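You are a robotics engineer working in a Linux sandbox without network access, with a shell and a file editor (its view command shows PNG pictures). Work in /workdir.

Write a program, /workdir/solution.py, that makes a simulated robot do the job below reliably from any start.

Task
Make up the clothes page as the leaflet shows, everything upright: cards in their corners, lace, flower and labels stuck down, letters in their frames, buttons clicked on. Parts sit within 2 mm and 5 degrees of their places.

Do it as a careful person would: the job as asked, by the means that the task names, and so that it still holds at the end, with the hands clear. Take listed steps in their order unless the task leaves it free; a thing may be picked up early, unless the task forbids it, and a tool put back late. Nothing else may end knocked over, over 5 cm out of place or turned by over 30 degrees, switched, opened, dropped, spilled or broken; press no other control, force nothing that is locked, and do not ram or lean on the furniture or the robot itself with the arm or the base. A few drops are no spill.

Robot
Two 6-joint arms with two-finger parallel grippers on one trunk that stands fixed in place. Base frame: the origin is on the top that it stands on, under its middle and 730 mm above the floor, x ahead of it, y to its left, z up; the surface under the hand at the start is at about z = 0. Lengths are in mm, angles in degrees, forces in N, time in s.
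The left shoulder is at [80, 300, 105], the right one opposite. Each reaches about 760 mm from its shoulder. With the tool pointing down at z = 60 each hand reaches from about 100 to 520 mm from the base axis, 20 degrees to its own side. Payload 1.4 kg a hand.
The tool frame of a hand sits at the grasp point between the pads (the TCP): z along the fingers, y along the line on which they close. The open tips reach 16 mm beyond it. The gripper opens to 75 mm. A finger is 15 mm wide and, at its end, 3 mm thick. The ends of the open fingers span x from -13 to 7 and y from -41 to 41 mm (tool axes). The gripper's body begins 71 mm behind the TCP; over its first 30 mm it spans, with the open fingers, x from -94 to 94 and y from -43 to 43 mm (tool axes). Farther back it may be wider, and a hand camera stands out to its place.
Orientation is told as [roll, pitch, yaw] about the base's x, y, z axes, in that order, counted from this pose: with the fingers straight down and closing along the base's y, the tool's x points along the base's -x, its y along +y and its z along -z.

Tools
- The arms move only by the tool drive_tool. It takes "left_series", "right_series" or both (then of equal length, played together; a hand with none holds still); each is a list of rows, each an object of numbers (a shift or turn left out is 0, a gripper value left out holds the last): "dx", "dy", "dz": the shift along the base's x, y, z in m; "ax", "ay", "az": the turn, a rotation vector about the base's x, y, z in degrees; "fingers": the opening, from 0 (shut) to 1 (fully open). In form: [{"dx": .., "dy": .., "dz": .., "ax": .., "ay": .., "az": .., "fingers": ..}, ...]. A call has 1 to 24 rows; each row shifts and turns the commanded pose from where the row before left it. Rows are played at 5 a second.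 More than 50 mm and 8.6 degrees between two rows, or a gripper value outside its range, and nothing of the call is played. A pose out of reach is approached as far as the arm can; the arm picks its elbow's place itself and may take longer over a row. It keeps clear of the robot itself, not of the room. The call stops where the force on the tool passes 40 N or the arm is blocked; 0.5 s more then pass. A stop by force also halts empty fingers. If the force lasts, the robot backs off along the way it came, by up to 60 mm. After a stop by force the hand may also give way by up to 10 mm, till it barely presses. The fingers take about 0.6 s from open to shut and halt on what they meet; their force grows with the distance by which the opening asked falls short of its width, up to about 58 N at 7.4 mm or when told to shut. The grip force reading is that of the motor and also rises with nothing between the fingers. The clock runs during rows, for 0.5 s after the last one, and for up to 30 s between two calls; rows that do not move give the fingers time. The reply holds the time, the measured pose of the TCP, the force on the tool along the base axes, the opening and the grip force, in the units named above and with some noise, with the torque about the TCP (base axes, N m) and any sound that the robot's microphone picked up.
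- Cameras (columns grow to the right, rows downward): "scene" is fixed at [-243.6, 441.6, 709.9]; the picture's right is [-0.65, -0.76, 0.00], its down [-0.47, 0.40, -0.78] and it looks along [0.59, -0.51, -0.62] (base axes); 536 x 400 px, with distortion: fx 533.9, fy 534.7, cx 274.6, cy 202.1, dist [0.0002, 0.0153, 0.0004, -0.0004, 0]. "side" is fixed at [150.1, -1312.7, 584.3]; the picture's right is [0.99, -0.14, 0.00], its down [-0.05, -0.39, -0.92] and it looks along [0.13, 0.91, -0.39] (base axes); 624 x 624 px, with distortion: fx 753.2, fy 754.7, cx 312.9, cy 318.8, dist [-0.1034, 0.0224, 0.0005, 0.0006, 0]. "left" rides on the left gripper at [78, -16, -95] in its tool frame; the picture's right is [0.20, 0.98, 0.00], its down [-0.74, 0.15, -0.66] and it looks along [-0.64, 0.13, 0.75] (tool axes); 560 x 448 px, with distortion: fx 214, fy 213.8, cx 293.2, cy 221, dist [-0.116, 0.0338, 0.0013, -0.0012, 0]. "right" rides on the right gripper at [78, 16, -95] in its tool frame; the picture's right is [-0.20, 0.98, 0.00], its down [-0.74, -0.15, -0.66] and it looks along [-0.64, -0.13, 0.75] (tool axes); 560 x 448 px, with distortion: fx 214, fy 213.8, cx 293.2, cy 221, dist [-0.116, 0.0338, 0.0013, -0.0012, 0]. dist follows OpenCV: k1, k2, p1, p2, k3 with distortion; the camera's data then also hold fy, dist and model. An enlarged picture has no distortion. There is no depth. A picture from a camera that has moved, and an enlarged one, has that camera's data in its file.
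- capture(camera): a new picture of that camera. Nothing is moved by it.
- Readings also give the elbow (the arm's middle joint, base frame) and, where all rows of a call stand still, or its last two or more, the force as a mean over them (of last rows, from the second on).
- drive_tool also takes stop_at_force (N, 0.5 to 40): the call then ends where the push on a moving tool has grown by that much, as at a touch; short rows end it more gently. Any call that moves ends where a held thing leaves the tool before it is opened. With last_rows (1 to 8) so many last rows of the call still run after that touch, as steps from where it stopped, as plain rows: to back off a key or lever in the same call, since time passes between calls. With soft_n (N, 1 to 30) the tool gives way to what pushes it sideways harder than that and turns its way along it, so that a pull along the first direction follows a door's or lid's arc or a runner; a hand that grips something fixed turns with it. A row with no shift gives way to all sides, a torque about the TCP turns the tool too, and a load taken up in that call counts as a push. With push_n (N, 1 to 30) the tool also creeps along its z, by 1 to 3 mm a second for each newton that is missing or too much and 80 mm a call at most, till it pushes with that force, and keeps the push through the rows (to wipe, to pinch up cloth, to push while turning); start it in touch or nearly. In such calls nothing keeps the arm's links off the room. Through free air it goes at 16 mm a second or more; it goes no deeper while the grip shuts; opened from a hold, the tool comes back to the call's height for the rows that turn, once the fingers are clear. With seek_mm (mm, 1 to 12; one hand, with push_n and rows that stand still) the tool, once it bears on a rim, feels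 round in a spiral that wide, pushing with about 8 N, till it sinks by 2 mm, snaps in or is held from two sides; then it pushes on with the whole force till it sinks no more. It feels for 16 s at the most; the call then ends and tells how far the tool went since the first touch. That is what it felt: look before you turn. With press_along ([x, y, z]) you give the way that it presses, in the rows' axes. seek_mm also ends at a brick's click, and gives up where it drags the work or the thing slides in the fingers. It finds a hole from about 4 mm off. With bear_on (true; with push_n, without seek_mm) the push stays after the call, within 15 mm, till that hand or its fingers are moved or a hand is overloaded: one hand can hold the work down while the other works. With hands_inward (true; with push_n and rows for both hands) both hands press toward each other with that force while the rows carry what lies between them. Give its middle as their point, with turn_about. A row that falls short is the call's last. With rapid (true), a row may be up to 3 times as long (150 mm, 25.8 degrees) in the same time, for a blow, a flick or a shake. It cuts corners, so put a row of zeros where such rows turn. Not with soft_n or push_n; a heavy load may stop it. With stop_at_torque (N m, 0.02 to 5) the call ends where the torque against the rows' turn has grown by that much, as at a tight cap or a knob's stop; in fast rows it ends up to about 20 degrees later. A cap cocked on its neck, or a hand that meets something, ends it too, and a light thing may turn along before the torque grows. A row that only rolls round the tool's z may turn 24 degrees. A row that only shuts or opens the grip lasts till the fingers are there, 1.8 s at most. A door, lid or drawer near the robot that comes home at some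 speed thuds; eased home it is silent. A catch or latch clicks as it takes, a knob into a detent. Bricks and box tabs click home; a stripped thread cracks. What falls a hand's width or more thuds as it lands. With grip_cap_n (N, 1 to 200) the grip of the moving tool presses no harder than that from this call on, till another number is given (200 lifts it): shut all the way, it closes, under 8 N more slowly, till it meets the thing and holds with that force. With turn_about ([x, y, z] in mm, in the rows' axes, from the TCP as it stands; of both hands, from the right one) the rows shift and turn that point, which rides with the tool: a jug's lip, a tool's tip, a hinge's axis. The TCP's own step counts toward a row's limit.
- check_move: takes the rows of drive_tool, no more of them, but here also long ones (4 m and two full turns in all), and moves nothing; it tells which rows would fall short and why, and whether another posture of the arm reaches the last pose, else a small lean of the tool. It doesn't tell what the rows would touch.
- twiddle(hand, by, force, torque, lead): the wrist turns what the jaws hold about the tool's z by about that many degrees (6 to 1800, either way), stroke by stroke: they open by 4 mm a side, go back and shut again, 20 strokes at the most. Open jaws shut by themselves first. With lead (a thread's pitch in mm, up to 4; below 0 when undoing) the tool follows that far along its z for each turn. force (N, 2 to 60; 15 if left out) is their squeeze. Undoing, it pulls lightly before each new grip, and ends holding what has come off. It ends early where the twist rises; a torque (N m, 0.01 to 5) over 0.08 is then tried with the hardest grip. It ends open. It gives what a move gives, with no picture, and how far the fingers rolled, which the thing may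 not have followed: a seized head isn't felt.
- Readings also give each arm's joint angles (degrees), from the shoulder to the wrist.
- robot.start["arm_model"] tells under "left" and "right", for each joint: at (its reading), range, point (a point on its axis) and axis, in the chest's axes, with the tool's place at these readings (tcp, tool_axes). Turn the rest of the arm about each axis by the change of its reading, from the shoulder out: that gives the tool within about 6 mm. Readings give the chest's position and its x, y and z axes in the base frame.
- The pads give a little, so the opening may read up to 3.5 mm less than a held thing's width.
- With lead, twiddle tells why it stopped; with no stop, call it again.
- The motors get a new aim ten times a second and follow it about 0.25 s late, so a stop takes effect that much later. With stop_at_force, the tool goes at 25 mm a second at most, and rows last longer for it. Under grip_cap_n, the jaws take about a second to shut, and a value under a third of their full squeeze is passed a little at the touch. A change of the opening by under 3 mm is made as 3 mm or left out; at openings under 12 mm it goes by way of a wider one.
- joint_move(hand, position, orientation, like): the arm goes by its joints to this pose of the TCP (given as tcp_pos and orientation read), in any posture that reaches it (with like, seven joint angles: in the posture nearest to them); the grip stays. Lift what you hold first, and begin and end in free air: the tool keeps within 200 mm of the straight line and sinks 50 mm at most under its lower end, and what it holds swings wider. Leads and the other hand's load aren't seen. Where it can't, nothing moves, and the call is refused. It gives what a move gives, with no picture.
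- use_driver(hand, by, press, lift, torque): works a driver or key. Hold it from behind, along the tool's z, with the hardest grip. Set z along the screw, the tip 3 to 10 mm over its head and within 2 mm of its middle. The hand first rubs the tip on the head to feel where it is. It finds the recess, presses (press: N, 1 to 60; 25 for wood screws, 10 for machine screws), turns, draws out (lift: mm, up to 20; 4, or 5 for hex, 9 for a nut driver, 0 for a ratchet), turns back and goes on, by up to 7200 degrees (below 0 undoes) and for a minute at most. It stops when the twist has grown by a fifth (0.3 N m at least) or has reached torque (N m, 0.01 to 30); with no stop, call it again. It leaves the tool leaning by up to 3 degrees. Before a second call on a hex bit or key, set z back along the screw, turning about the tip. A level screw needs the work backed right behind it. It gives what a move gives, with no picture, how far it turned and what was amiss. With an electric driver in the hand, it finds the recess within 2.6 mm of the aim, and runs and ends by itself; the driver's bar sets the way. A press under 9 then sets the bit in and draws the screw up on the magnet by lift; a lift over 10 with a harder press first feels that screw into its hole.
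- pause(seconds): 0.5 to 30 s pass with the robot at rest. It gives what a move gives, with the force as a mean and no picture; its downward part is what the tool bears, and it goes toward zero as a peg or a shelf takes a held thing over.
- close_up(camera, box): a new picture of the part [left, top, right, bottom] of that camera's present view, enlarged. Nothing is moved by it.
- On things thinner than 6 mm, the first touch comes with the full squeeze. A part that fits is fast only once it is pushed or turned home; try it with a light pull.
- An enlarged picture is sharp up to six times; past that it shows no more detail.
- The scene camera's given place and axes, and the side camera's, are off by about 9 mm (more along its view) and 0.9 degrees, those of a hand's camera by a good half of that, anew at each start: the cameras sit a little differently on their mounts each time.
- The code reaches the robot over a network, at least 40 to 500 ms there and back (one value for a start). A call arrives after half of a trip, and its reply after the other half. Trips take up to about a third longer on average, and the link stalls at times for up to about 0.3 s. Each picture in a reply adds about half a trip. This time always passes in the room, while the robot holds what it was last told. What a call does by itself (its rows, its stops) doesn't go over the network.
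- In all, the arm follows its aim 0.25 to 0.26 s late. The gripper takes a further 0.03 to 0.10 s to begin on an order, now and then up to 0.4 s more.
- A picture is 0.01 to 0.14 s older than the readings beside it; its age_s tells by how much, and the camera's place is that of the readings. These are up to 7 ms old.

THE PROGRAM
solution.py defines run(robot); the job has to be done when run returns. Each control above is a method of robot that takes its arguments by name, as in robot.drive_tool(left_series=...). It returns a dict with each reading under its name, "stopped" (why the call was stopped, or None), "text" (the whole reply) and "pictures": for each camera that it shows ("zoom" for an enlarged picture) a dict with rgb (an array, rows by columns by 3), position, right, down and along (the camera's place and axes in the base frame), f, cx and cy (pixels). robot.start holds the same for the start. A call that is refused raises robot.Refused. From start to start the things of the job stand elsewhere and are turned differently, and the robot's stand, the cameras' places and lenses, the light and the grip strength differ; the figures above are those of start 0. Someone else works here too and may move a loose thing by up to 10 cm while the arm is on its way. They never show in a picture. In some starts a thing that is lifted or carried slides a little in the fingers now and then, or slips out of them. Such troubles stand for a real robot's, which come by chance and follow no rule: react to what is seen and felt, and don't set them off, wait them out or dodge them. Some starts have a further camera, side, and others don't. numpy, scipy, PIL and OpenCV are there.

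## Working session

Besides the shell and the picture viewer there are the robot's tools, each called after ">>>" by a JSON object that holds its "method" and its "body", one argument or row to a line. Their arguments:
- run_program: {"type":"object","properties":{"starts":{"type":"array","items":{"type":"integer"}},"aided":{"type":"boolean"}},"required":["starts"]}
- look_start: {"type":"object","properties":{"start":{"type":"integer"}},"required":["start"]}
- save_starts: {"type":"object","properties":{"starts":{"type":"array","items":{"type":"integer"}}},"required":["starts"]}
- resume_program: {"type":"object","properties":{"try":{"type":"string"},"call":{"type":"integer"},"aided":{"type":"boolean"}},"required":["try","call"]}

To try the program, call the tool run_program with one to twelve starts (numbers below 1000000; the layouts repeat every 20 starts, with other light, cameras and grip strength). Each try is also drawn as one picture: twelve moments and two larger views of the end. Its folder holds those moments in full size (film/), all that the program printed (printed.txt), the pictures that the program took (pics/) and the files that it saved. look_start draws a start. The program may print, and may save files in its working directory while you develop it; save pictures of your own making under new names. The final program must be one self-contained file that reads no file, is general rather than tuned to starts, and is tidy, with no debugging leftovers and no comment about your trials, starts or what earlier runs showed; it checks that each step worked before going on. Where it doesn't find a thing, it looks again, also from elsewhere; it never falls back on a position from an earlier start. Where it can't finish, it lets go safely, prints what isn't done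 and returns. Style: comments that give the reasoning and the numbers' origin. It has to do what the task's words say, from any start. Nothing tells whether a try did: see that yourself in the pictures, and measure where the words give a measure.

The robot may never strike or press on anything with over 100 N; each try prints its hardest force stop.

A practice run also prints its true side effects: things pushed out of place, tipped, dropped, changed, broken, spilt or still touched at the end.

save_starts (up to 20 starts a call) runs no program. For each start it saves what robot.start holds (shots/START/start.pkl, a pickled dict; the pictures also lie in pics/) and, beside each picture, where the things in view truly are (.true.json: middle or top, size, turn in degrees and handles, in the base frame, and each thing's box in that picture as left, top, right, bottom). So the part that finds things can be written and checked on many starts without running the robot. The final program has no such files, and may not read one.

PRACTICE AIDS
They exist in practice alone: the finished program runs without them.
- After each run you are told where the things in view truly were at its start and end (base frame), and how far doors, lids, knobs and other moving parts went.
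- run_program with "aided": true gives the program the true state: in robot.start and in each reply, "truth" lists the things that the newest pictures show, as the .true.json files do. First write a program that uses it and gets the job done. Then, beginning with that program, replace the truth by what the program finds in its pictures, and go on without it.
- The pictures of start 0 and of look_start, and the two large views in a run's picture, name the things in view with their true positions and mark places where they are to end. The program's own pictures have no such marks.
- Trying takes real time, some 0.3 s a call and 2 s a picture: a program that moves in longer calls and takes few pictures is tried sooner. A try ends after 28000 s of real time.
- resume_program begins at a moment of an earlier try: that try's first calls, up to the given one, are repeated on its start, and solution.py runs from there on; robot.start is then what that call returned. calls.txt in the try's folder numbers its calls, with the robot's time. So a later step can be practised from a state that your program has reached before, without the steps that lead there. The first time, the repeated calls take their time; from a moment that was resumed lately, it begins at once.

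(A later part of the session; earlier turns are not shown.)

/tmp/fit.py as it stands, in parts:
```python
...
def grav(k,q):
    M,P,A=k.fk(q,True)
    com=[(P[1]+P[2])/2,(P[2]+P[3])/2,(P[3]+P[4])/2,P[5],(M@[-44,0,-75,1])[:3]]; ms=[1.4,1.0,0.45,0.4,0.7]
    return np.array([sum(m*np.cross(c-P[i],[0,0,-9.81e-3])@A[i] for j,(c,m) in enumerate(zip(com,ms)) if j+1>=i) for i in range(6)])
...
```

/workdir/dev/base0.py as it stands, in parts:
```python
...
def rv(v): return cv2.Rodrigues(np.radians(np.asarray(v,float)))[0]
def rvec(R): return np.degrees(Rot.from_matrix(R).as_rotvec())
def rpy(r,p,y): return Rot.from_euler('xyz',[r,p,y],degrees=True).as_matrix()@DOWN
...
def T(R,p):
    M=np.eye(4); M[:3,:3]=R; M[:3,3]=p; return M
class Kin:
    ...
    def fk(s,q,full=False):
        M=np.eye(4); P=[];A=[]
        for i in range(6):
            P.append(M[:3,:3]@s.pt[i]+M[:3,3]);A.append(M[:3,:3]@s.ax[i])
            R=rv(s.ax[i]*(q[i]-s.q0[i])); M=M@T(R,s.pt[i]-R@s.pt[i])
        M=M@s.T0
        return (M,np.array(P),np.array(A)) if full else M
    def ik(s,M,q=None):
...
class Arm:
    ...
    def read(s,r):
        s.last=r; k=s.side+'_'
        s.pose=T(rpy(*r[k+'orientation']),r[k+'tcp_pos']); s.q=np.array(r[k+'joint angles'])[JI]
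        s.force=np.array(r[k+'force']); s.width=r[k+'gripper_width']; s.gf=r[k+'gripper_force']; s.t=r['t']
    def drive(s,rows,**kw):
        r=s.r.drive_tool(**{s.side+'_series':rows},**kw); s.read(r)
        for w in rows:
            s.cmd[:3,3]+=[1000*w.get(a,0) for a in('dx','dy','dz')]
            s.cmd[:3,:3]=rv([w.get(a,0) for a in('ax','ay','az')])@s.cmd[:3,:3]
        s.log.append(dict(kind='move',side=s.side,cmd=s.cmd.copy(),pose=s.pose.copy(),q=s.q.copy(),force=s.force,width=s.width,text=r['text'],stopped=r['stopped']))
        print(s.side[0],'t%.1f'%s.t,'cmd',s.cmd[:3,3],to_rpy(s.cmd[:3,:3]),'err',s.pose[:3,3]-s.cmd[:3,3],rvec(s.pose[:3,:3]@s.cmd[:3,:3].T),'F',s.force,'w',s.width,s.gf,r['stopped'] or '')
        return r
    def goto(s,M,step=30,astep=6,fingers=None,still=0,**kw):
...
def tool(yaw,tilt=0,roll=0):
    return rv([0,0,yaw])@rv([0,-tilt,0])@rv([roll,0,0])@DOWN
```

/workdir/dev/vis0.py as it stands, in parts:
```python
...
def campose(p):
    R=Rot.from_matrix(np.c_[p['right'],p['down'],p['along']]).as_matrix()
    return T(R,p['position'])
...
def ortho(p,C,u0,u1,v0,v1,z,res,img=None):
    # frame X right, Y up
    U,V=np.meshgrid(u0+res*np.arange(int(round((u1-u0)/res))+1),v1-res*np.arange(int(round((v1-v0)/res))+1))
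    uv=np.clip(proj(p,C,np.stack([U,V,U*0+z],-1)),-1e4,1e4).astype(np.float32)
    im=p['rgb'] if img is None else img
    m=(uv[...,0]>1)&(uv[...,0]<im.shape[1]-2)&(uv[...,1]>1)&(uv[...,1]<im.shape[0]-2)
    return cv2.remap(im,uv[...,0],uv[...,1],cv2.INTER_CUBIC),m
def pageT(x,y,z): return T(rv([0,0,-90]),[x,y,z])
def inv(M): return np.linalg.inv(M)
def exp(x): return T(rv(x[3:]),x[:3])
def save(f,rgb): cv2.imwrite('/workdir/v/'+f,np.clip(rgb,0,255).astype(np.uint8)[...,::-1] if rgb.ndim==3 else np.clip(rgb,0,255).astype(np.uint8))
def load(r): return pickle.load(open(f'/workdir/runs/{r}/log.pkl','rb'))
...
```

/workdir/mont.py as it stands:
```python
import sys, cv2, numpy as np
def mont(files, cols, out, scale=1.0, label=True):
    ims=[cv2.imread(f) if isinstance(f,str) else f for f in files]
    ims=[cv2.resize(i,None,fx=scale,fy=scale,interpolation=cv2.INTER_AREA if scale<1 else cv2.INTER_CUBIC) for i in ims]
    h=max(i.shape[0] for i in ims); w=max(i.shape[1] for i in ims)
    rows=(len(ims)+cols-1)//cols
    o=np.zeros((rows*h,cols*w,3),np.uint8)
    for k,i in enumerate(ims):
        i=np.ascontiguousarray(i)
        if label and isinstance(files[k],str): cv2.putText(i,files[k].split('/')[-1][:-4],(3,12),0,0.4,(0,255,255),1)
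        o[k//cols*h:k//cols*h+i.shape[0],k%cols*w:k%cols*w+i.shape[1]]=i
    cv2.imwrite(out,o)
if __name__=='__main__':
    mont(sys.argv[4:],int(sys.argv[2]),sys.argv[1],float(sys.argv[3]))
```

```bash
cd /workdir; cat > /tmp/fit2.py <<'EOF'
exec(open('/tmp/fit.py').read().split("for run,st,Y")[0])
for run,st,Y in [('004_start0',0,-65),('004_start3',3,35)]:
    reg=pickle.load(open(f'/workdir/runs/{run}/reg.pkl','rb')); d=pickle.load(open(f'/workdir/shots/{st}/start.pkl','rb'))
    for side in ['right','left']:
        k=Kin(d['arm_model'][side],np.array(d['chest position']))
        M0=inv(T(rpy(*d[side+'_orientation']),d[side+'_tcp_pos']))@campose(d['pictures'][side])
        E=[e for e in reg if e['side']==side and e['zoom'] and len(e['i'])>100]
        Q=np.array([k.ik(e['cam']@inv(M0),e['q']) for e in E]); G=np.array([grav(k,q) for q in Q])
        S=np.sign(np.diff(np.vstack([k.q0,Q]),axis=0)); pt0=k.pt.copy();T0=k.T0.copy(); Qm=Q.mean(0)
        for mode in ('', 'L','g','Lg','Lgs'):
            def f(x,pr=True):
                W=T(rv([0,0,0]),x[:3]+[338,Y,21])@pageT(0,0,0); Mn=M0@exp(x[4:10]); r=[]
                k.pt=pt0+('L' in mode)*x[34:52].reshape(6,3)
                for e,q,g,s in zip(E,Q,G,S):
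                    A=k.fk(q+x[10:16]+x[16:22]*g+x[22:28]*np.tanh(g/0.05)+x[28:34]*s+('g' in mode)*x[52:58]*(q-Qm)/57+('s' in mode)*x[58:64]*((q-Qm)/57)**2); B=W@e['C']@inv(Mn)
                    r.append(np.r_[B[:3,3]-A[:3,3],3*rvec(B[:3,:3]@A[:3,:3].T)])
                return np.r_[np.ravel(r),x*np.r_[[.1]*4,[.1]*3,[1]*3,[.2]*6,[1]*18,[.3]*18,[.3]*12]] if pr else np.array(r)/[1,1,1,3,3,3]
            r=least_squares(f,np.zeros(64),method='lm',max_nfev=300); x=r.x
            print(' mode',mode,'rms',f(x,False).std(0))
        print(run,side,'W',x[:4],'mount',x[4:10],'\n  off',x[10:16],'comp',x[16:22],'\n  gplay',x[22:28],'dirplay',x[28:34],'\n gain',x[52:58],x[58:],'\n',x[34:52])
EOF
time python3 /tmp/fit2.py
```

```text
 mode  rms [0.4  0.52 0.42 0.08 0.08 0.11]
 mode L rms [0.36 0.41 0.3  0.08 0.08 0.12]
 mode g rms [0.37 0.47 0.41 0.08 0.07 0.1 ]
 mode Lg rms [0.33 0.41 0.3  0.08 0.07 0.1 ]
 mode Lgs rms [0.3  0.41 0.3  0.08 0.06 0.1 ]
004_start0 right W [-15.93  -8.43   4.12   0.  ] mount [-2.76 -1.24 -3.11  0.09  0.33  0.28] 
  off [-0.84 -0.59 -0.18  3.54 -0.84 -1.31] comp [0.   0.04 0.16 0.42 0.03 0.  ] 
  gplay [ 0.   -0.02 -0.01  0.01 -0.03  0.02] dirplay [-0.08 -0.02  0.01 -0.01 -0.04 -0.06] 
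 gain [-0.6   0.16  0.14 -0.18 -0.46  0.03] [-0.19  0.04 -0.18 -1.1  -0.22  0.05] 
 [ 1.68 -0.45 -0.    0.45  0.    0.18 -0.24 -0.   -1.   -0.04 -0.    0.81 -0.01 -0.18 -0.74  0.48  1.72  0.  ]
 mode  rms [0.46 0.44 1.14 0.1  0.09 0.12]
 mode L rms [0.45 0.41 0.68 0.08 0.08 0.13]
 mode g rms [0.45 0.45 1.13 0.1  0.09 0.11]
 mode Lg rms [0.45 0.42 0.66 0.08 0.08 0.11]
 mode Lgs rms [0.42 0.36 0.64 0.08 0.08 0.11]
004_start0 left W [-15.45  -4.42   2.53   0.  ] mount [-3.37  0.29 -2.08  0.39  0.15  0.15] 
  off [-1.33  0.33 -0.19  3.64 -1.75  1.17] comp [ 0.    0.06  0.06  0.42  0.04 -0.  ] 
  gplay [ 0.    0.01 -0.01  0.28  0.1  -0.01] dirplay [-0.13 -0.01  0.03 -0.01 -0.08 -0.06] 
 gain [ 0.02 -0.48 -0.36 -0.16 -0.13  0.09] [ 0.5  -1.86  0.65 -0.89 -0.61  0.06] 
 [ 1.18  1.21 -0.    0.32 -0.   -0.65 -0.31  0.   -0.04  0.4  -0.    0.39  0.01  1.9  -0.18  0.37 -2.42  0.01]
 mode  rms [0.35 0.33 0.77 0.08 0.06 0.09]
 mode L rms [0.33 0.31 0.41 0.07 0.05 0.09]
 mode g rms [0.35 0.33 0.76 0.08 0.06 0.09]
 mode Lg rms [0.33 0.31 0.41 0.07 0.05 0.09]
 mode Lgs rms [0.31 0.3  0.39 0.07 0.05 0.09]
004_start3 right W [-9.67 -6.61  2.67  0.  ] mount [ 0.95  0.8  -2.13 -0.06  0.25  0.12] 
  off [-0.26 -0.55 -0.72  1.99  0.6  -1.21] comp [0.   0.09 0.13 0.45 0.   0.  ] 
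  gplay [ 0.   -0.02 -0.03  0.37  0.04  0.  ] dirplay [-0.16  0.    0.04  0.02 -0.07 -0.05] 
 gain [-0.04 -0.19  0.12  0.1  -0.11 -0.  ] [ 0.11  0.66 -0.22 -0.72 -0.3   0.03] 
 [ 0.81 -0.3   0.    0.23  0.   -0.37 -0.3  -0.   -0.23 -0.09 -0.    0.23  0.01 -1.06 -0.29  0.74  1.95  0.  ]
 mode  rms [0.44 0.43 0.81 0.11 0.07 0.14]
 mode L rms [0.4  0.41 0.51 0.11 0.06 0.14]
 mode g rms [0.46 0.42 0.79 0.11 0.07 0.14]
 mode Lg rms [0.38 0.41 0.5  0.1  0.06 0.14]
 mode Lgs rms [0.35 0.36 0.49 0.1  0.06 0.13]
004_start3 left W [-10.    -6.13   2.41   0.  ] mount [-5.84  4.27 -5.66  0.24 -0.26  0.18] 
  off [-0.63  0.45 -0.28  1.98 -1.78 -4.79] comp [ 0.   -0.02  0.13  0.32  0.02 -0.  ] 
  gplay [ 0.    0.02 -0.01  0.15  0.02 -0.04] dirplay [-0.13 -0.03 -0.02 -0.03 -0.04 -0.02] 
 gain [-0.08 -0.21 -0.46 -0.06  0.06  0.02] [ 0.61 -0.61  0.25 -0.83 -0.55  0.03] 
 [ 0.4   1.64  0.    0.27 -0.   -1.06  0.46 -0.    0.56  0.42 -0.    0.15  0.01  1.3  -0.8  -0.3  -1.76  0.01]
real	0m56.893s
user	0m56.540s
sys	0m0.062s
```

```bash
cd /workdir; cat >> dev/vis0.py <<'EOF'
def grid(o,u0,v1,res,step,lab=1):
    o=np.ascontiguousarray(np.clip(np.nan_to_num(o),0,255).astype(np.uint8)); h,w=o.shape[:2]
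    for u in np.arange(np.ceil(u0/step)*step,u0+w*res,step):
        x=int(round((u-u0)/res)); cv2.line(o,(x,0),(x,6),(255,255,0)); 
        if round(u/step)%lab==0: cv2.putText(o,'%g'%u,(x-10,17),0,0.35,(255,255,0))
        for v in np.arange(np.floor(v1/step)*step,v1-h*res,-step): o[min(h-1,int(round((v1-v)/res))),min(x,w-1)]=(255,0,255)
    for v in np.arange(np.floor(v1/step)*step,v1-h*res,-step):
        y=int(round((v1-v)/res)); cv2.line(o,(0,y),(6,y),(255,255,0))
        if round(v/step)%lab==0: cv2.putText(o,'%g'%v,(8,y+4),0,0.35,(255,255,0))
    return o
def loadreg(r): return pickle.load(open(f'/workdir/runs/{r}/reg.pkl','rb'))
EOF
cat > /tmp/v.py <<'EOF'
import sys; sys.path[:0]=['/workdir/dev','/workdir']
from vis0 import *
import warnings; warnings.simplefilter('ignore')
run='004_start0'; log=load(run); S=[]
for e in loadreg(run):
    if e['zoom'] or len(e['i'])<100: continue
    p=log[e['k']]['pic']; hm=np.ones((448,560),np.float32); hm[175:,110:490]=0
    o,m=ortho(p,e['C'],-420,440,-170,240,-2,0.6); m&=ortho(p,e['C'],-420,440,-170,240,-2,0.6,hm)[0]>0.9
    o=o.astype(np.float16); o[~m]=np.nan; S.append(o)
S=np.array(S[::2]); o=np.concatenate([np.nanmedian(S[:,i:i+60].astype(np.float32),0) for i in range(0,S.shape[1],60)])
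np.save('/tmp/mos.npy',o)
save('a.png',grid(o,-420,240,0.6,20,2))
EOF
python3 /tmp/v.py
```

```text
(no output)
```

View /workdir/v/a.png

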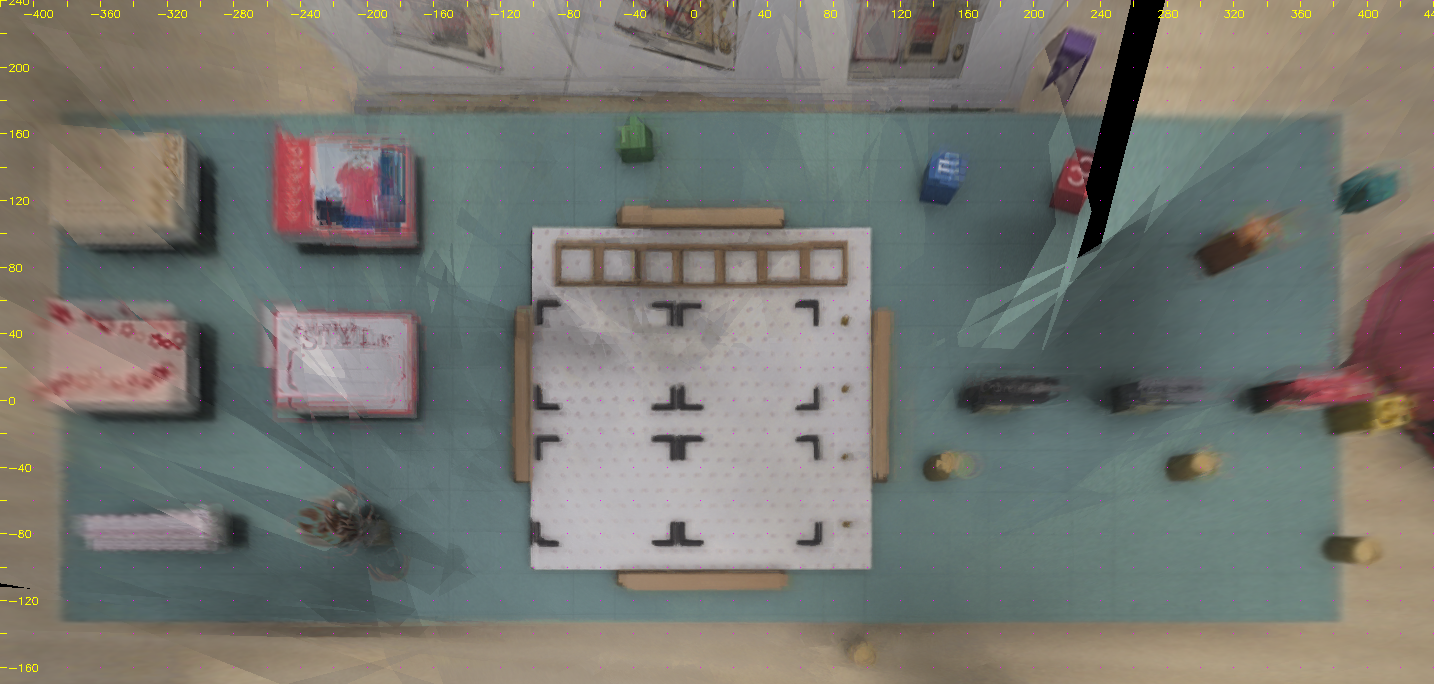

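```bash
cd /workdir; cat > /tmp/v.py <<'EOF'
exec(open('/tmp/fit.py').read().split("for run,st,Y")[0])
for run,st,Y in [('004_start0',0,-70),('004_start3',3,30)]:
    log=load(run); d=pickle.load(open(f'/workdir/shots/{st}/start.pkl','rb')); reg=loadreg(run)
    for side in ['right','left']:
        k=Kin(d['arm_model'][side],np.array(d['chest position']))
        E=[e for e in log if e['kind']=='move' and e['side']==side]
        Qc=np.array([k.ik(e['cmd'],e['q']) for e in E]);Q=np.array([k.ik(e['pose'],e['q']) for e in E]); S=np.sign(np.diff(np.vstack([k.q0,Qc]),axis=0)); G=np.array([grav(k,q) for q in Q])
        print(run,side)
        for j in range(6):
            A=np.c_[np.ones(len(Q)),S[:,j],G[:,j]]; c=np.linalg.lstsq(A,(Q-Qc)[:,j],rcond=1e-4)[0]; print('  ',j,c,'%.2f'%np.std((Q-Qc)[:,j]-A@c),end='')
        print()
        M0=inv(T(rpy(*d[side+'_orientation']),d[side+'_tcp_pos']))@campose(d['pictures'][side])
        E=[e for e in reg if e['side']==side and e['zoom'] and len(e['i'])>100]
        Q=np.array([k.ik(e['cam']@inv(M0),e['q']) for e in E]); G=np.array([grav(k,q) for q in Q]);S=np.sign(np.diff(np.vstack([k.q0,Q]),axis=0))
        def f(x,pr=True):
                W=T(rv([x[22],x[23],0]),x[:3]+[338,Y,21])@pageT(0,0,0); Mn=M0@exp(x[4:10]); r=[]
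                for e,q,g,s in zip(E,Q,G,S):
                    C=e['C'].copy(); C[:3,3]*=1+x[3]/100
                    A=k.fk(q+x[10:16]+x[16:22]*g+x[28:34]*s); B=W@C@inv(Mn)
                    r.append(np.r_[B[:3,3]-A[:3,3],3*rvec(B[:3,:3]@A[:3,:3].T)])
                return np.r_[np.ravel(r),x*np.r_[[.03]*4,[.1]*3,[1]*3,[.1]*6,[1]*18]] if pr else np.array(r)/[1,1,1,3,3,3]
        r=least_squares(f,np.zeros(34),method='lm',max_nfev=300); x=r.x
        print(' rms',f(x,False).std(0),'W',x[:4],x[22:24],'mount',x[4:10],'\n  off',x[10:16],'comp',x[16:22],'dirplay',x[28:34])
        if st==0 and side=='left': print(np.c_[f(x,False)[:,2],Q[:,:4],S[:,1:4]][:25])
EOF
python3 /tmp/v.py
cat > dev/e3.py <<'EOF'
def run(robot):
    log=[]
    L=Arm(robot,'left',log); R=Arm(robot,'right',log)
    import io,contextlib
    a=R; k=Kin(robot.start['arm_model'][a.side],np.array(robot.start['chest position']))
    def rowsto(Ms):
        rows=[];c=a.cmd.copy()
        for M in Ms:
            rows.append(dict(zip(('dx','dy','dz','ax','ay','az'),map(float,np.r_[(M[:3,3]-c[:3,3])/1000,rvec(M[:3,:3]@c[:3,:3].T)])))); c=M
        return rows
    def mark(t): log[-1]['tag']=t
    rng=np.random.default_rng(0)
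    try:
      with contextlib.redirect_stdout(io.StringIO()):
        a.goto(T(tool(90,10),[350,-100,70]),step=40,astep=8); mark('arr')
        for s in (0.5,0.5,0.5,1,2,4,8): a.read(robot.pause(seconds=s)); a.drive([{}]); mark('wait')
        for ax in ('dx','dy','dz'):
            for s in [1]*6+[-1]*8:
                a.drive([{ax:s*0.001}]); mark('step')
        for amp,n in ((1.0,8),(1.0,16),(0.6,8),(1.6,12)):
            for rep in range(4):
                M=T(tool(90,10),[350,-100,70]); 
                a.goto(T(rv(rng.normal(0,3,3))@tool(90,10),M[:3,3]+rng.normal(0,7,3)))
                q=k.ik(M,a.q); D=np.array([0.6,0.6,0.6,0.6,0.6,0.8])*amp
                a.drive(rowsto([M]+[k.fk(q+D*(-1)**i*(1-i/n)) for i in range(n)]+[M])); mark('dith%g_%d'%(amp,n))
                a.drive([{}]*5); mark('after')
    finally:
        pickle.dump(log,open('log.pkl','wb'))
EOF
cat dev/base0.py dev/e3.py > solution.py
```

```text
004_start0 right
   0 [ 0.04 -0.3   0.  ] 0.29   1 [ 0.37 -0.59  0.  ] 0.43   2 [-0.54 -0.49 -0.1 ] 0.71   3 [ 0.83 -0.48 -0.93] 0.84   4 [ 0.03 -0.23  1.29] 0.28   5 [-0.04 -0.37 -0.  ] 0.22
 rms [0.37 0.44 0.21 0.06 0.07 0.1 ] W [-18.69  -2.74   3.61   0.55] [0.22 0.46] mount [-4.48 -2.1  -3.43  0.09  0.26  0.32] 
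  off [-0.68 -0.76  1.3   3.78 -1.3  -1.17] comp [ 0.    0.05 -0.13  0.69  0.51 -0.  ] dirplay [-0.1  -0.04  0.01 -0.03 -0.06 -0.05]
004_start0 left
   0 [-0.01 -0.26  0.  ] 0.17   1 [ 0.3  -0.52 -0.  ] 0.68   2 [-3.38 -0.39  0.65] 0.71   3 [-0.2  -0.33 -0.78] 0.63   4 [ 0.14 -0.4  -0.05] 0.26   5 [ 0.08 -0.39  0.  ] 0.18
 rms [0.33 0.35 0.32 0.05 0.04 0.07] W [-18.27  -2.02   7.32  -0.04] [-0.8   0.77] mount [-0.84  0.78 -2.45  0.46  0.18  0.15] 
  off [-1.14  0.26  0.47  4.32 -2.81  1.57] comp [ 0.    0.03 -0.11  0.44  0.49  0.  ] dirplay [-0.14 -0.02  0.01 -0.02 -0.08 -0.06]
[[ 0.13 49.76 42.43 50.86 77.27  1.   -1.   -1.  ]
 [-0.45 68.82 35.25 60.85 79.14 -1.    1.    1.  ]
 [ 0.47 45.   22.96 88.01 41.63 -1.    1.   -1.  ]
 [ 0.06 56.97 19.94 84.95 56.66 -1.   -1.    1.  ]
 [ 0.03 50.22 25.3  81.22 55.44  1.   -1.   -1.  ]
 [ 0.01 49.81 21.48 91.07 45.11 -1.    1.   -1.  ]
 [ 0.3  50.93 30.39 75.86 63.18  1.   -1.    1.  ]
 [ 0.42 43.05 32.03 67.2  74.27  1.   -1.    1.  ]
 [ 0.09 52.75 42.7  48.46 74.26  1.   -1.   -1.  ]
 [-0.02 37.64 28.85 72.14 67.4  -1.    1.   -1.  ]
 [-0.62 37.67 31.38 81.01 65.57  1.    1.   -1.  ]
 [-0.9  53.09 32.48 69.44 57.76  1.   -1.   -1.  ]
 [ 0.34 32.37 19.29 81.94 65.65 -1.    1.    1.  ]
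 [ 0.29 49.21 19.67 86.15 48.15  1.    1.   -1.  ]
 [ 0.38 49.89 40.07 54.94 81.35  1.   -1.    1.  ]
 [-0.24 41.16 30.52 71.86 67.34 -1.    1.   -1.  ]
 [-0.18 56.96 19.58 91.17 43.02 -1.    1.   -1.  ]
 [-0.1  54.49 25.28 74.64 59.04  1.   -1.    1.  ]
 [ 0.01 51.16 25.66 83.41 48.99  1.    1.   -1.  ]
 [ 0.04 48.02 41.79 51.63 82.17  1.   -1.    1.  ]
 [-0.47 64.92 20.87 80.76 66.97 -1.    1.   -1.  ]
 [-0.08 52.31 16.69 97.61 47.75 -1.    1.   -1.  ]
 [ 0.15 38.47 47.49 48.54 78.51  1.   -1.    1.  ]
 [-0.26 53.2  41.27 55.83 75.17 -1.    1.   -1.  ]
 [ 0.35 49.65 40.34 60.27 68.48 -1.    1.   -1.  ]]
Traceback (most recent call last):
  File "/tmp/v.py", line 7, in <module>
    Qc=np.array([k.ik(e['cmd'],e['q']) for e in E]);Q=np.array([k.ik(e['pose'],e['q']) for e in E]); S=np.sign(np.diff(np.vstack([k.q0,Qc]),axis=0)); G=np.array([grav(k,q) for q in Q])
ValueError: setting an array element with a sequence. The requested array has an inhomogeneous shape after 1 dimensions. The detected shape was (50,) + inhomogeneous part.
```

>>> {"method": "run_program", "body": {
  "starts": [0]
}}

```text
start 0: the program ran to its end; ended at 158 s after 105 calls; force stops 0; side effects: none; picture: runs/005_start0/film.png
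truly, at the start (base frame, mm): outfit card middle [453.0, 135.0, 28.0], turned -90.0 degrees; floral card middle [353.0, 260.0, 28.0], turned -90.0 degrees; style card middle [353.0, 135.0, 28.0], turned -90.0 degrees; brands card middle [453.0, 260.0, 28.0], turned -90.0 degrees; lace trim middle [258.0, 240.0, 27.0], turned -90.0 degrees; peach flower middle [258.0, 125.0, 33.0], turned -90.0 degrees; clothing label middle [338.0, -330.0, 28.0], turned -90.0 degrees; clothing label middle [338.0, -415.0, 28.0], turned -90.0 degrees; clothing label middle [338.0, -245.0, 28.0], turned -90.0 degrees; letter tile middle [461.0, -291.0, 24.0], turned 74.0 degrees; letter tile middle [425.0, -382.0, 24.0], turned -59.0 degrees; letter tile middle [327.0, -458.0, 24.0], turned 11.0 degrees; letter tile middle [490.0, -32.0, 24.0], turned -87.0 degrees; letter tile middle [482.0, -505.0, 6.0], turned -175.0 degrees; letter tile middle [466.0, -212.0, 24.0], turned -100.0 degrees; letter tile middle [557.0, -300.0, 9.0], turned 71.0 degrees
truly, at the end (base frame, mm): outfit card middle [453.0, 135.0, 28.0], turned -90.0 degrees; floral card middle [353.0, 260.0, 28.0], turned -90.0 degrees; style card middle [353.0, 135.0, 28.0], turned -90.0 degrees; brands card middle [453.0, 260.0, 28.0], turned -90.0 degrees; lace trim middle [258.0, 240.0, 27.0], turned -90.0 degrees; peach flower middle [258.0, 125.0, 33.0], turned -90.0 degrees; clothing label middle [338.0, -330.0, 28.0], turned -90.0 degrees; clothing label middle [338.0, -415.0, 28.0], turned -90.0 degrees; clothing label middle [338.0, -245.0, 28.0], turned -90.0 degrees; letter tile middle [461.0, -291.0, 24.0], turned 74.0 degrees; letter tile middle [425.0, -382.0, 24.0], turned -59.0 degrees; letter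 tile middle [327.0, -458.0, 24.0], turned 11.0 degrees; letter tile middle [490.0, -32.0, 24.0], turned -87.0 degrees; letter tile middle [482.0, -505.0, 6.0], turned -175.0 degrees; letter tile middle [466.0, -212.0, 24.0], turned -100.0 degrees; letter tile middle [557.0, -300.0, 9.0], turned 71.0 degrees
```

```bash
cd /workdir; cat > /tmp/v.py <<'EOF'
exec(open('/tmp/fit.py').read().split("for run,st,Y")[0])
log=load('005_start0'); d=pickle.load(open(f'/workdir/shots/0/start.pkl','rb'));k=Kin(d['arm_model']['right'],np.array(d['chest position']))
f=lambda v,n=1:' '.join('%5.*f'%(n,x) for x in v)
for e in log:
    if 'tag' in e: print('%-10s'%e['tag'],e['text'].split()[1],f(e['cmd'][:3,3]-[350,-100,70],0) if e['tag']=='step' else '',f(e['pose'][:3,3]-[350,-100,70]),'|',f(k.ik(e['pose'],e['q'])-k.ik(e['cmd'],e['q']),2))
EOF
python3 /tmp/v.py
```

```text
arr        3.0    3.8  -0.3   1.7 | -0.19  0.46 -0.98  0.33  0.52  0.43
wait       5.0    3.6  -0.2   1.5 | -0.18  0.52 -1.02  0.38  0.46  0.43
wait       7.0    3.4  -0.1   1.4 | -0.19  0.44 -0.90  0.28  0.38  0.43
wait       8.9    3.3  -0.1   1.4 | -0.18  0.42 -0.87  0.27  0.39  0.44
wait       11.4    3.2  -0.2   1.4 | -0.21  0.47 -0.93  0.37  0.32  0.40
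wait       14.9    3.3  -0.4   1.3 | -0.24  0.46 -0.91  0.35  0.32  0.36
wait       20.4    3.0  -0.2   1.3 | -0.19  0.43 -0.87  0.35  0.31  0.32
wait       29.8    2.8  -0.1   1.1 | -0.12  0.47 -0.87  0.36  0.40  0.38
step       30.7     1    -0     0   3.0  -0.4   1.0 | -0.08  0.30 -0.61  0.28  0.40  0.42
step       31.5     2    -0     0   2.9  -0.3   1.0 |  0.03  0.11 -0.36  0.20  0.42  0.53
step       32.4     3    -0     0   3.3  -0.9   1.2 |  0.02 -0.08 -0.15  0.19  0.40  0.41
step       33.2     4    -0     0   3.4  -1.4   1.2 |  0.04 -0.30  0.15  0.11  0.41  0.43
step       34.0     5    -0     0   4.1  -1.8   0.6 |  0.01 -0.38  0.40 -0.05  0.40  0.41
step       34.9     6    -0     0   4.7  -1.6   0.7 |  0.08 -0.44  0.45 -0.05  0.40  0.38
step       35.7     5    -0     0   4.7  -1.4   0.8 |  0.01 -0.24  0.15  0.06  0.39  0.31
step       36.6     4    -0     0   4.7  -1.3   0.9 | -0.07 -0.05 -0.13  0.16  0.38  0.23
step       37.4     3    -0     0   4.3  -0.8   1.0 | -0.07 -0.01 -0.20  0.07  0.35  0.15
step       38.2     2    -0     0   4.0  -0.3   1.1 | -0.07  0.17 -0.47  0.16  0.35  0.14
step       39.1     1    -0     0   3.6   0.0   1.0 | -0.08  0.45 -0.82  0.38  0.36  0.02
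step       39.9    -0    -0     0   2.0  -0.8  -0.5 | -0.14  0.49 -0.53  0.29  0.32 -0.07
step       40.8    -1    -0     0   1.2  -1.0  -1.2 | -0.20  0.73 -0.69  0.42  0.28 -0.07
step       41.6    -2    -0     0   1.1  -1.1  -1.0 | -0.30  0.87 -0.92  0.54  0.26 -0.26
step       42.5    -2     1     0   0.2  -0.1  -1.8 | -0.18  0.80 -0.63  0.36  0.36 -0.05
step       43.3    -2     2     0   0.1  -0.1  -1.9 | -0.30  0.66 -0.42  0.31  0.35 -0.17
step       44.1    -2     3     0  -0.9   1.0  -1.9 | -0.22  0.56 -0.30  0.36  0.28 -0.20
step       45.0    -2     4     0  -1.2   1.4  -1.9 | -0.27  0.44 -0.13  0.31  0.29 -0.15
step       45.8    -2     5     0  -1.4   1.7  -2.1 | -0.34  0.32  0.07  0.24  0.28 -0.22
step       46.7    -2     6     0  -2.2   2.3  -1.9 | -0.31  0.12  0.30  0.22  0.27 -0.29
step       47.5    -2     5     0  -2.1   2.3  -1.9 | -0.19  0.26  0.10  0.26  0.28 -0.17
step       48.3    -2     4     0  -1.9   2.1  -1.8 | -0.15  0.34 -0.03  0.23  0.22 -0.02
step       49.2    -2     3     0  -1.2   1.1  -1.8 | -0.22  0.47 -0.20  0.27  0.22  0.01
step       50.0    -2     2     0  -1.5   1.6  -1.7 |  0.00  0.60 -0.40  0.32  0.23  0.13
step       50.9    -2     1     0  -1.2   1.0  -1.6 |  0.02  0.70 -0.55  0.36  0.25  0.25
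step       51.7    -2    -0     0  -0.9   0.6  -1.6 |  0.07  0.83 -0.72  0.38  0.26  0.40
step       52.5    -2    -1     0  -1.1   0.3  -1.7 |  0.22  0.94 -0.84  0.44  0.35  0.44
step       53.4    -2    -2     0  -0.9  -0.5  -2.2 |  0.20  1.09 -0.93  0.46  0.29  0.41
step       54.2    -2    -2     1  -1.6  -0.4  -1.2 |  0.27  0.85 -0.60  0.23  0.27  0.50
step       55.1    -2    -2     2  -1.6  -0.6  -1.2 |  0.28  0.91 -0.46  0.07  0.36  0.50
step       55.9    -2    -2     3  -1.8  -1.5  -1.2 |  0.16  0.87 -0.17 -0.07  0.28  0.37
step       56.8    -2    -2     4  -1.8  -1.4  -1.2 |  0.17  0.92 -0.00 -0.29  0.28  0.38
step       57.6    -2    -2     5  -2.5  -1.8  -1.1 |  0.21  1.03  0.06 -0.19  0.33  0.38
step       58.4    -2    -2     6  -3.1  -2.8  -0.5 |  0.11  0.88  0.35 -0.23  0.26  0.27
step       59.3    -2    -2     5  -2.9  -2.8  -0.5 |  0.12  0.81  0.21 -0.11  0.32  0.29
step       60.1    -2    -2     4  -2.8  -2.7  -0.5 |  0.12  0.81 -0.02  0.12  0.32  0.29
step       61.0    -2    -2     3  -2.7  -2.7  -0.4 |  0.11  0.79 -0.24  0.37  0.32  0.28
step       61.8    -2    -2     2  -2.2  -2.1  -0.5 |  0.13  0.79 -0.46  0.44  0.30  0.32
step       62.6    -2    -2     1  -1.7  -1.7  -0.6 |  0.12  0.77 -0.64  0.51  0.27  0.23
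step       63.5    -2    -2     0  -1.3  -1.0  -0.7 |  0.19  0.70 -0.75  0.46  0.32  0.33
step       64.3    -2    -2    -1  -1.7  -1.6  -1.5 |  0.16  0.67 -0.76  0.64  0.34  0.29
step       65.2    -2    -2    -2  -1.5  -1.6  -2.4 |  0.11  0.65 -0.76  0.61  0.25  0.24
dith1_8    68.8   -0.1   0.3   0.8 |  0.12  0.10 -0.31  0.31  0.17  0.11
after      70.4    0.2   0.0   0.9 |  0.05  0.12 -0.35  0.34  0.18  0.14
dith1_8    73.9    0.4  -0.6   1.1 | -0.09 -0.11 -0.10  0.12  0.07  0.12
after      75.5    0.5  -0.6   1.1 | -0.10 -0.10 -0.12  0.12  0.07  0.11
dith1_8    79.2    1.6   1.0  -1.0 | -0.01  0.57 -0.54  0.11  0.02 -0.03
after      80.8    1.6   1.0  -0.9 | -0.01  0.57 -0.56  0.13  0.02 -0.03
dith1_8    84.3    0.6   0.0  -1.5 | -0.04  0.75 -0.66  0.54  0.03 -0.03
after      86.0    0.8  -0.3  -1.5 | -0.10  0.75 -0.66  0.54  0.03  0.01
dith1_16   91.2    0.6   0.0   1.5 | -0.13  0.08 -0.45  0.37 -0.12  0.17
after      92.8    0.6   0.1   1.5 | -0.12  0.09 -0.47  0.37 -0.12  0.18
dith1_16   97.9    0.6   0.3  -0.3 |  0.03  0.34 -0.38  0.25  0.09 -0.09
after      99.5    0.5   0.2  -0.3 |  0.03  0.31 -0.34  0.24  0.09 -0.10
dith1_16   104.6    0.2  -0.9  -1.9 | -0.14  0.45 -0.17  0.19  0.02  0.09
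after      106.3    0.2  -0.9  -1.9 | -0.17  0.40 -0.10  0.12 -0.07  0.06
dith1_16   111.3    0.9  -0.1  -0.7 | -0.19  0.40 -0.38  0.21 -0.17  0.08
after      113.0    0.8  -0.2  -0.7 | -0.15  0.42 -0.41  0.27 -0.09  0.11
dith0.6_8  116.7    0.1  -1.4   1.7 | -0.33 -0.17 -0.17  0.39 -0.28 -0.03
after      118.3    0.1  -1.4   1.7 | -0.33 -0.17 -0.17  0.39 -0.28 -0.03
dith0.6_8  121.8    1.0  -0.8  -0.7 | -0.08  0.40 -0.36  0.25  0.28  0.18
after      123.5    1.0  -0.8  -0.7 | -0.08  0.40 -0.36  0.25  0.28  0.18
dith0.6_8  127.2   -0.3  -0.4   2.8 |  0.06 -0.42 -0.07  0.26  0.18 -0.00
after      128.8   -0.3  -0.5   2.8 |  0.05 -0.43 -0.06  0.26  0.17 -0.02
dith0.6_8  132.5   -0.7  -1.6   2.5 | -0.21 -0.39 -0.06  0.47 -0.14 -0.01
after      134.1   -0.6  -1.5   2.6 | -0.21 -0.36 -0.12  0.50 -0.14 -0.01
dith1.6_12 138.7   -0.1   0.1   0.9 |  0.02 -0.04 -0.16  0.19  0.00  0.02
after      140.3   -0.1   0.1   0.9 |  0.02 -0.04 -0.16  0.19  0.00  0.02
dith1.6_12 144.8    0.4  -0.4   0.3 | -0.07  0.27 -0.43  0.45  0.03 -0.11
after      146.5    0.3  -0.4   0.3 | -0.06  0.25 -0.40  0.44  0.03 -0.10
dith1.6_12 150.8   -1.3  -1.5  -1.4 |  0.07  0.18  0.10  0.29  0.33  0.19
after      152.4   -1.3  -1.5  -1.4 |  0.10  0.11  0.20  0.18  0.39  0.23
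dith1.6_12 156.7   -1.4  -0.7   0.3 |  0.04 -0.02 -0.05  0.42 -0.02 -0.01
after      158.3   -1.3  -0.8   0.3 |  0.02 -0.01 -0.05  0.42 -0.02 -0.04
```

```bash
cd /workdir; cat > dev/e4.py <<'EOF'
def run(robot):
    log=[]
    L=Arm(robot,'left',log); R=Arm(robot,'right',log)
    import io,contextlib
    a=R; k=Kin(robot.start['arm_model'][a.side],np.array(robot.start['chest position']))
    def rowsto(Ms):
        rows=[];c=a.cmd.copy()
        for M in Ms:
            rows.append(dict(zip(('dx','dy','dz','ax','ay','az'),map(float,np.r_[(M[:3,3]-c[:3,3])/1000,rvec(M[:3,:3]@c[:3,:3].T)])))); c=M
        return rows
    def shot(tag): a.shot([200,70,400,230],tag=tag); log[-1]['cmd']=a.cmd.copy()
    Y=[t for t in robot.start['truth'] if t['name']=='style card'][0]['centre'][1]-205
    try:
      with contextlib.redirect_stdout(io.StringIO()):
        M=T(tool(90,10),[350,Y+10,70]); a.goto(M,step=40,astep=8); q0=k.ik(M,a.q)
        for j in (3,4,0,2,1):
            D=np.array([0.9,1.3,1.3,0.9,0.9,0.9]); n=10
            a.drive(rowsto([M]+[k.fk(q0+D*(-1)**i*(1-i/n)) for i in range(n)]+[M]*3)); shot(('zero',j,0))
            e=np.eye(6)[j]
            if Y<-20:
                for s in list(range(1,13))+list(range(8,-10,-1)):
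                    st=0.1 if j not in(1,2) else 0.13
                    a.drive(rowsto([k.fk(q0+e*s*st)])); shot(('step',j,s*st))
            else:
                qq=q0.copy(); r0=k.ik(a.pose,a.q)
                for sg in (1,-1):
                  for s in np.repeat([0.4,0.55,0.7,0.85,1.0,1.2,1.4],2)*(1.5 if j in (1,2) else 1):
                    qq[j]=q0[j]+(k.ik(a.pose,a.q)-r0)[j]
                    a.drive(rowsto([k.fk(qq+e*s*sg),k.fk(qq)])); shot(('pulse',j,s*sg))
    finally:
        pickle.dump(log,open('log.pkl','wb'))
EOF
cat dev/base0.py dev/e4.py > solution.py
```

```text
(no output)
```

>>> {"method": "run_program", "body": {
  "starts": [0,3],
  "aided": true
}}

```text
start 0: the program ran to its end; ended at 179 s after 311 calls; force stops 0; side effects: none; picture: runs/006_start0/film.png
truly, at the start (base frame, mm): outfit card middle [453.0, 135.0, 28.0], turned -90.0 degrees; floral card middle [353.0, 260.0, 28.0], turned -90.0 degrees; style card middle [353.0, 135.0, 28.0], turned -90.0 degrees; brands card middle [453.0, 260.0, 28.0], turned -90.0 degrees; lace trim middle [258.0, 240.0, 27.0], turned -90.0 degrees; peach flower middle [258.0, 125.0, 33.0], turned -90.0 degrees; clothing label middle [338.0, -330.0, 28.0], turned -90.0 degrees; clothing label middle [338.0, -415.0, 28.0], turned -90.0 degrees; clothing label middle [338.0, -245.0, 28.0], turned -90.0 degrees; letter tile middle [461.0, -291.0, 24.0], turned 74.0 degrees; letter tile middle [425.0, -382.0, 24.0], turned -59.0 degrees; letter tile middle [327.0, -458.0, 24.0], turned 11.0 degrees; letter tile middle [490.0, -32.0, 24.0], turned -87.0 degrees; letter tile middle [482.0, -505.0, 6.0], turned -175.0 degrees; letter tile middle [466.0, -212.0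, 24.0], turned -100.0 degrees; letter tile middle [557.0, -300.0, 9.0], turned 71.0 degrees
truly, at the end (base frame, mm): outfit card middle [453.0, 135.0, 28.0], turned -90.0 degrees; floral card middle [353.0, 260.0, 28.0], turned -90.0 degrees; style card middle [353.0, 135.0, 28.0], turned -90.0 degrees; brands card middle [453.0, 260.0, 28.0], turned -90.0 degrees; lace trim middle [258.0, 240.0, 27.0], turned -90.0 degrees; peach flower middle [258.0, 125.0, 33.0], turned -90.0 degrees; clothing label middle [338.0, -330.0, 28.0], turned -90.0 degrees; clothing label middle [338.0, -415.0, 28.0], turned -90.0 degrees; clothing label middle [338.0, -245.0, 28.0], turned -90.0 degrees; letter tile middle [461.0, -291.0, 24.0], turned 74.0 degrees; letter tile middle [425.0, -382.0, 24.0], turned -59.0 degrees; letter tile middle [327.0, -458.0, 24.0], turned 11.0 degrees; letter tile middle [490.0, -32.0, 24.0], turned -87.0 degrees; letter tile middle [482.0, -505.0, 6.0], turned -175.0 degrees; letter tile middle [466.0, -212.0, 24.0], turned -100.0 degrees; letter tile middle [557.0, -300.0, 9.0], turned 71.0 degrees

start 3: the program crashed; ended at 166 s after 234 calls; force stops 0; side effects: none; picture: runs/006_start3/film.png
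truly, at the start (base frame, mm): outfit card middle [453.0, 235.0, 28.0], turned -90.0 degrees; floral card middle [353.0, 360.0, 28.0], turned -90.0 degrees; style card middle [353.0, 235.0, 28.0], turned -90.0 degrees; brands card middle [453.0, 360.0, 28.0], turned -90.0 degrees; lace trim middle [258.0, 340.0, 27.0], turned -90.0 degrees; peach flower middle [258.0, 225.0, 33.0], turned -90.0 degrees; clothing label middle [338.0, -230.0, 28.0], turned -90.0 degrees; clothing label middle [338.0, -315.0, 28.0], turned -90.0 degrees; clothing label middle [338.0, -145.0, 28.0], turned -90.0 degrees; letter tile middle [522.0, -332.0, 9.0], turned -88.0 degrees; letter tile middle [506.0, -261.0, 24.0], turned 63.0 degrees; letter tile middle [328.0, -374.0, 9.0], turned -5.0 degrees; letter tile middle [392.0, -108.0, 24.0], turned -145.0 degrees; letter tile middle [396.0, -225.0, 24.0], turned -41.0 degrees; letter tile middle [465.0, -37.0, 24.0], turned 92.0 degrees; letter tile middle [436.0, -357.0, 24.0], turned 106.0 degrees
truly, at the end (base frame, mm): outfit card middle [453.0, 235.0, 28.0], turned -90.0 degrees; floral card middle [353.0, 360.0, 28.0], turned -90.0 degrees; style card middle [353.0, 235.0, 28.0], turned -90.0 degrees; brands card middle [453.0, 360.0, 28.0], turned -90.0 degrees; lace trim middle [258.0, 340.0, 27.0], turned -90.0 degrees; peach flower middle [258.0, 225.0, 33.0], turned -90.0 degrees; clothing label middle [338.0, -230.0, 28.0], turned -90.0 degrees; clothing label middle [338.0, -315.0, 28.0], turned -90.0 degrees; clothing label middle [338.0, -145.0, 28.0], turned -90.0 degrees; letter tile middle [522.0, -332.0, 9.0], turned -88.0 degrees; letter tile middle [506.0, -261.0, 24.0], turned 63.0 degrees; letter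 tile middle [328.0, -374.0, 9.0], turned -5.0 degrees; letter tile middle [392.0, -108.0, 24.0], turned -145.0 degrees; letter tile middle [396.0, -225.0, 24.0], turned -41.0 degrees; letter tile middle [465.0, -37.0, 24.0], turned 92.0 degrees; letter tile middle [436.0, -357.0, 24.0], turned 106.0 degrees
Traceback (most recent call last):
  File "solution.py", line 102, in run
    a.drive(rowsto([M]+[k.fk(q0+D*(-1)**i*(1-i/n)) for i in range(n)]+[M]*3)); shot(('zero',j,0))
    ~~~~~~~^^^^^^^^^^^^^^^^^^^^^^^^^^^^^^^^^^^^^^^^^^^^^^^^^^^^^^^^^^^^^^^^^^
  File "solution.py", line 50, in drive
    r=s.r.drive_tool(**{s.side+'_series':rows},**kw); s.read(r)
Refused: row 1 steps farther than a row can; nothing moved
```

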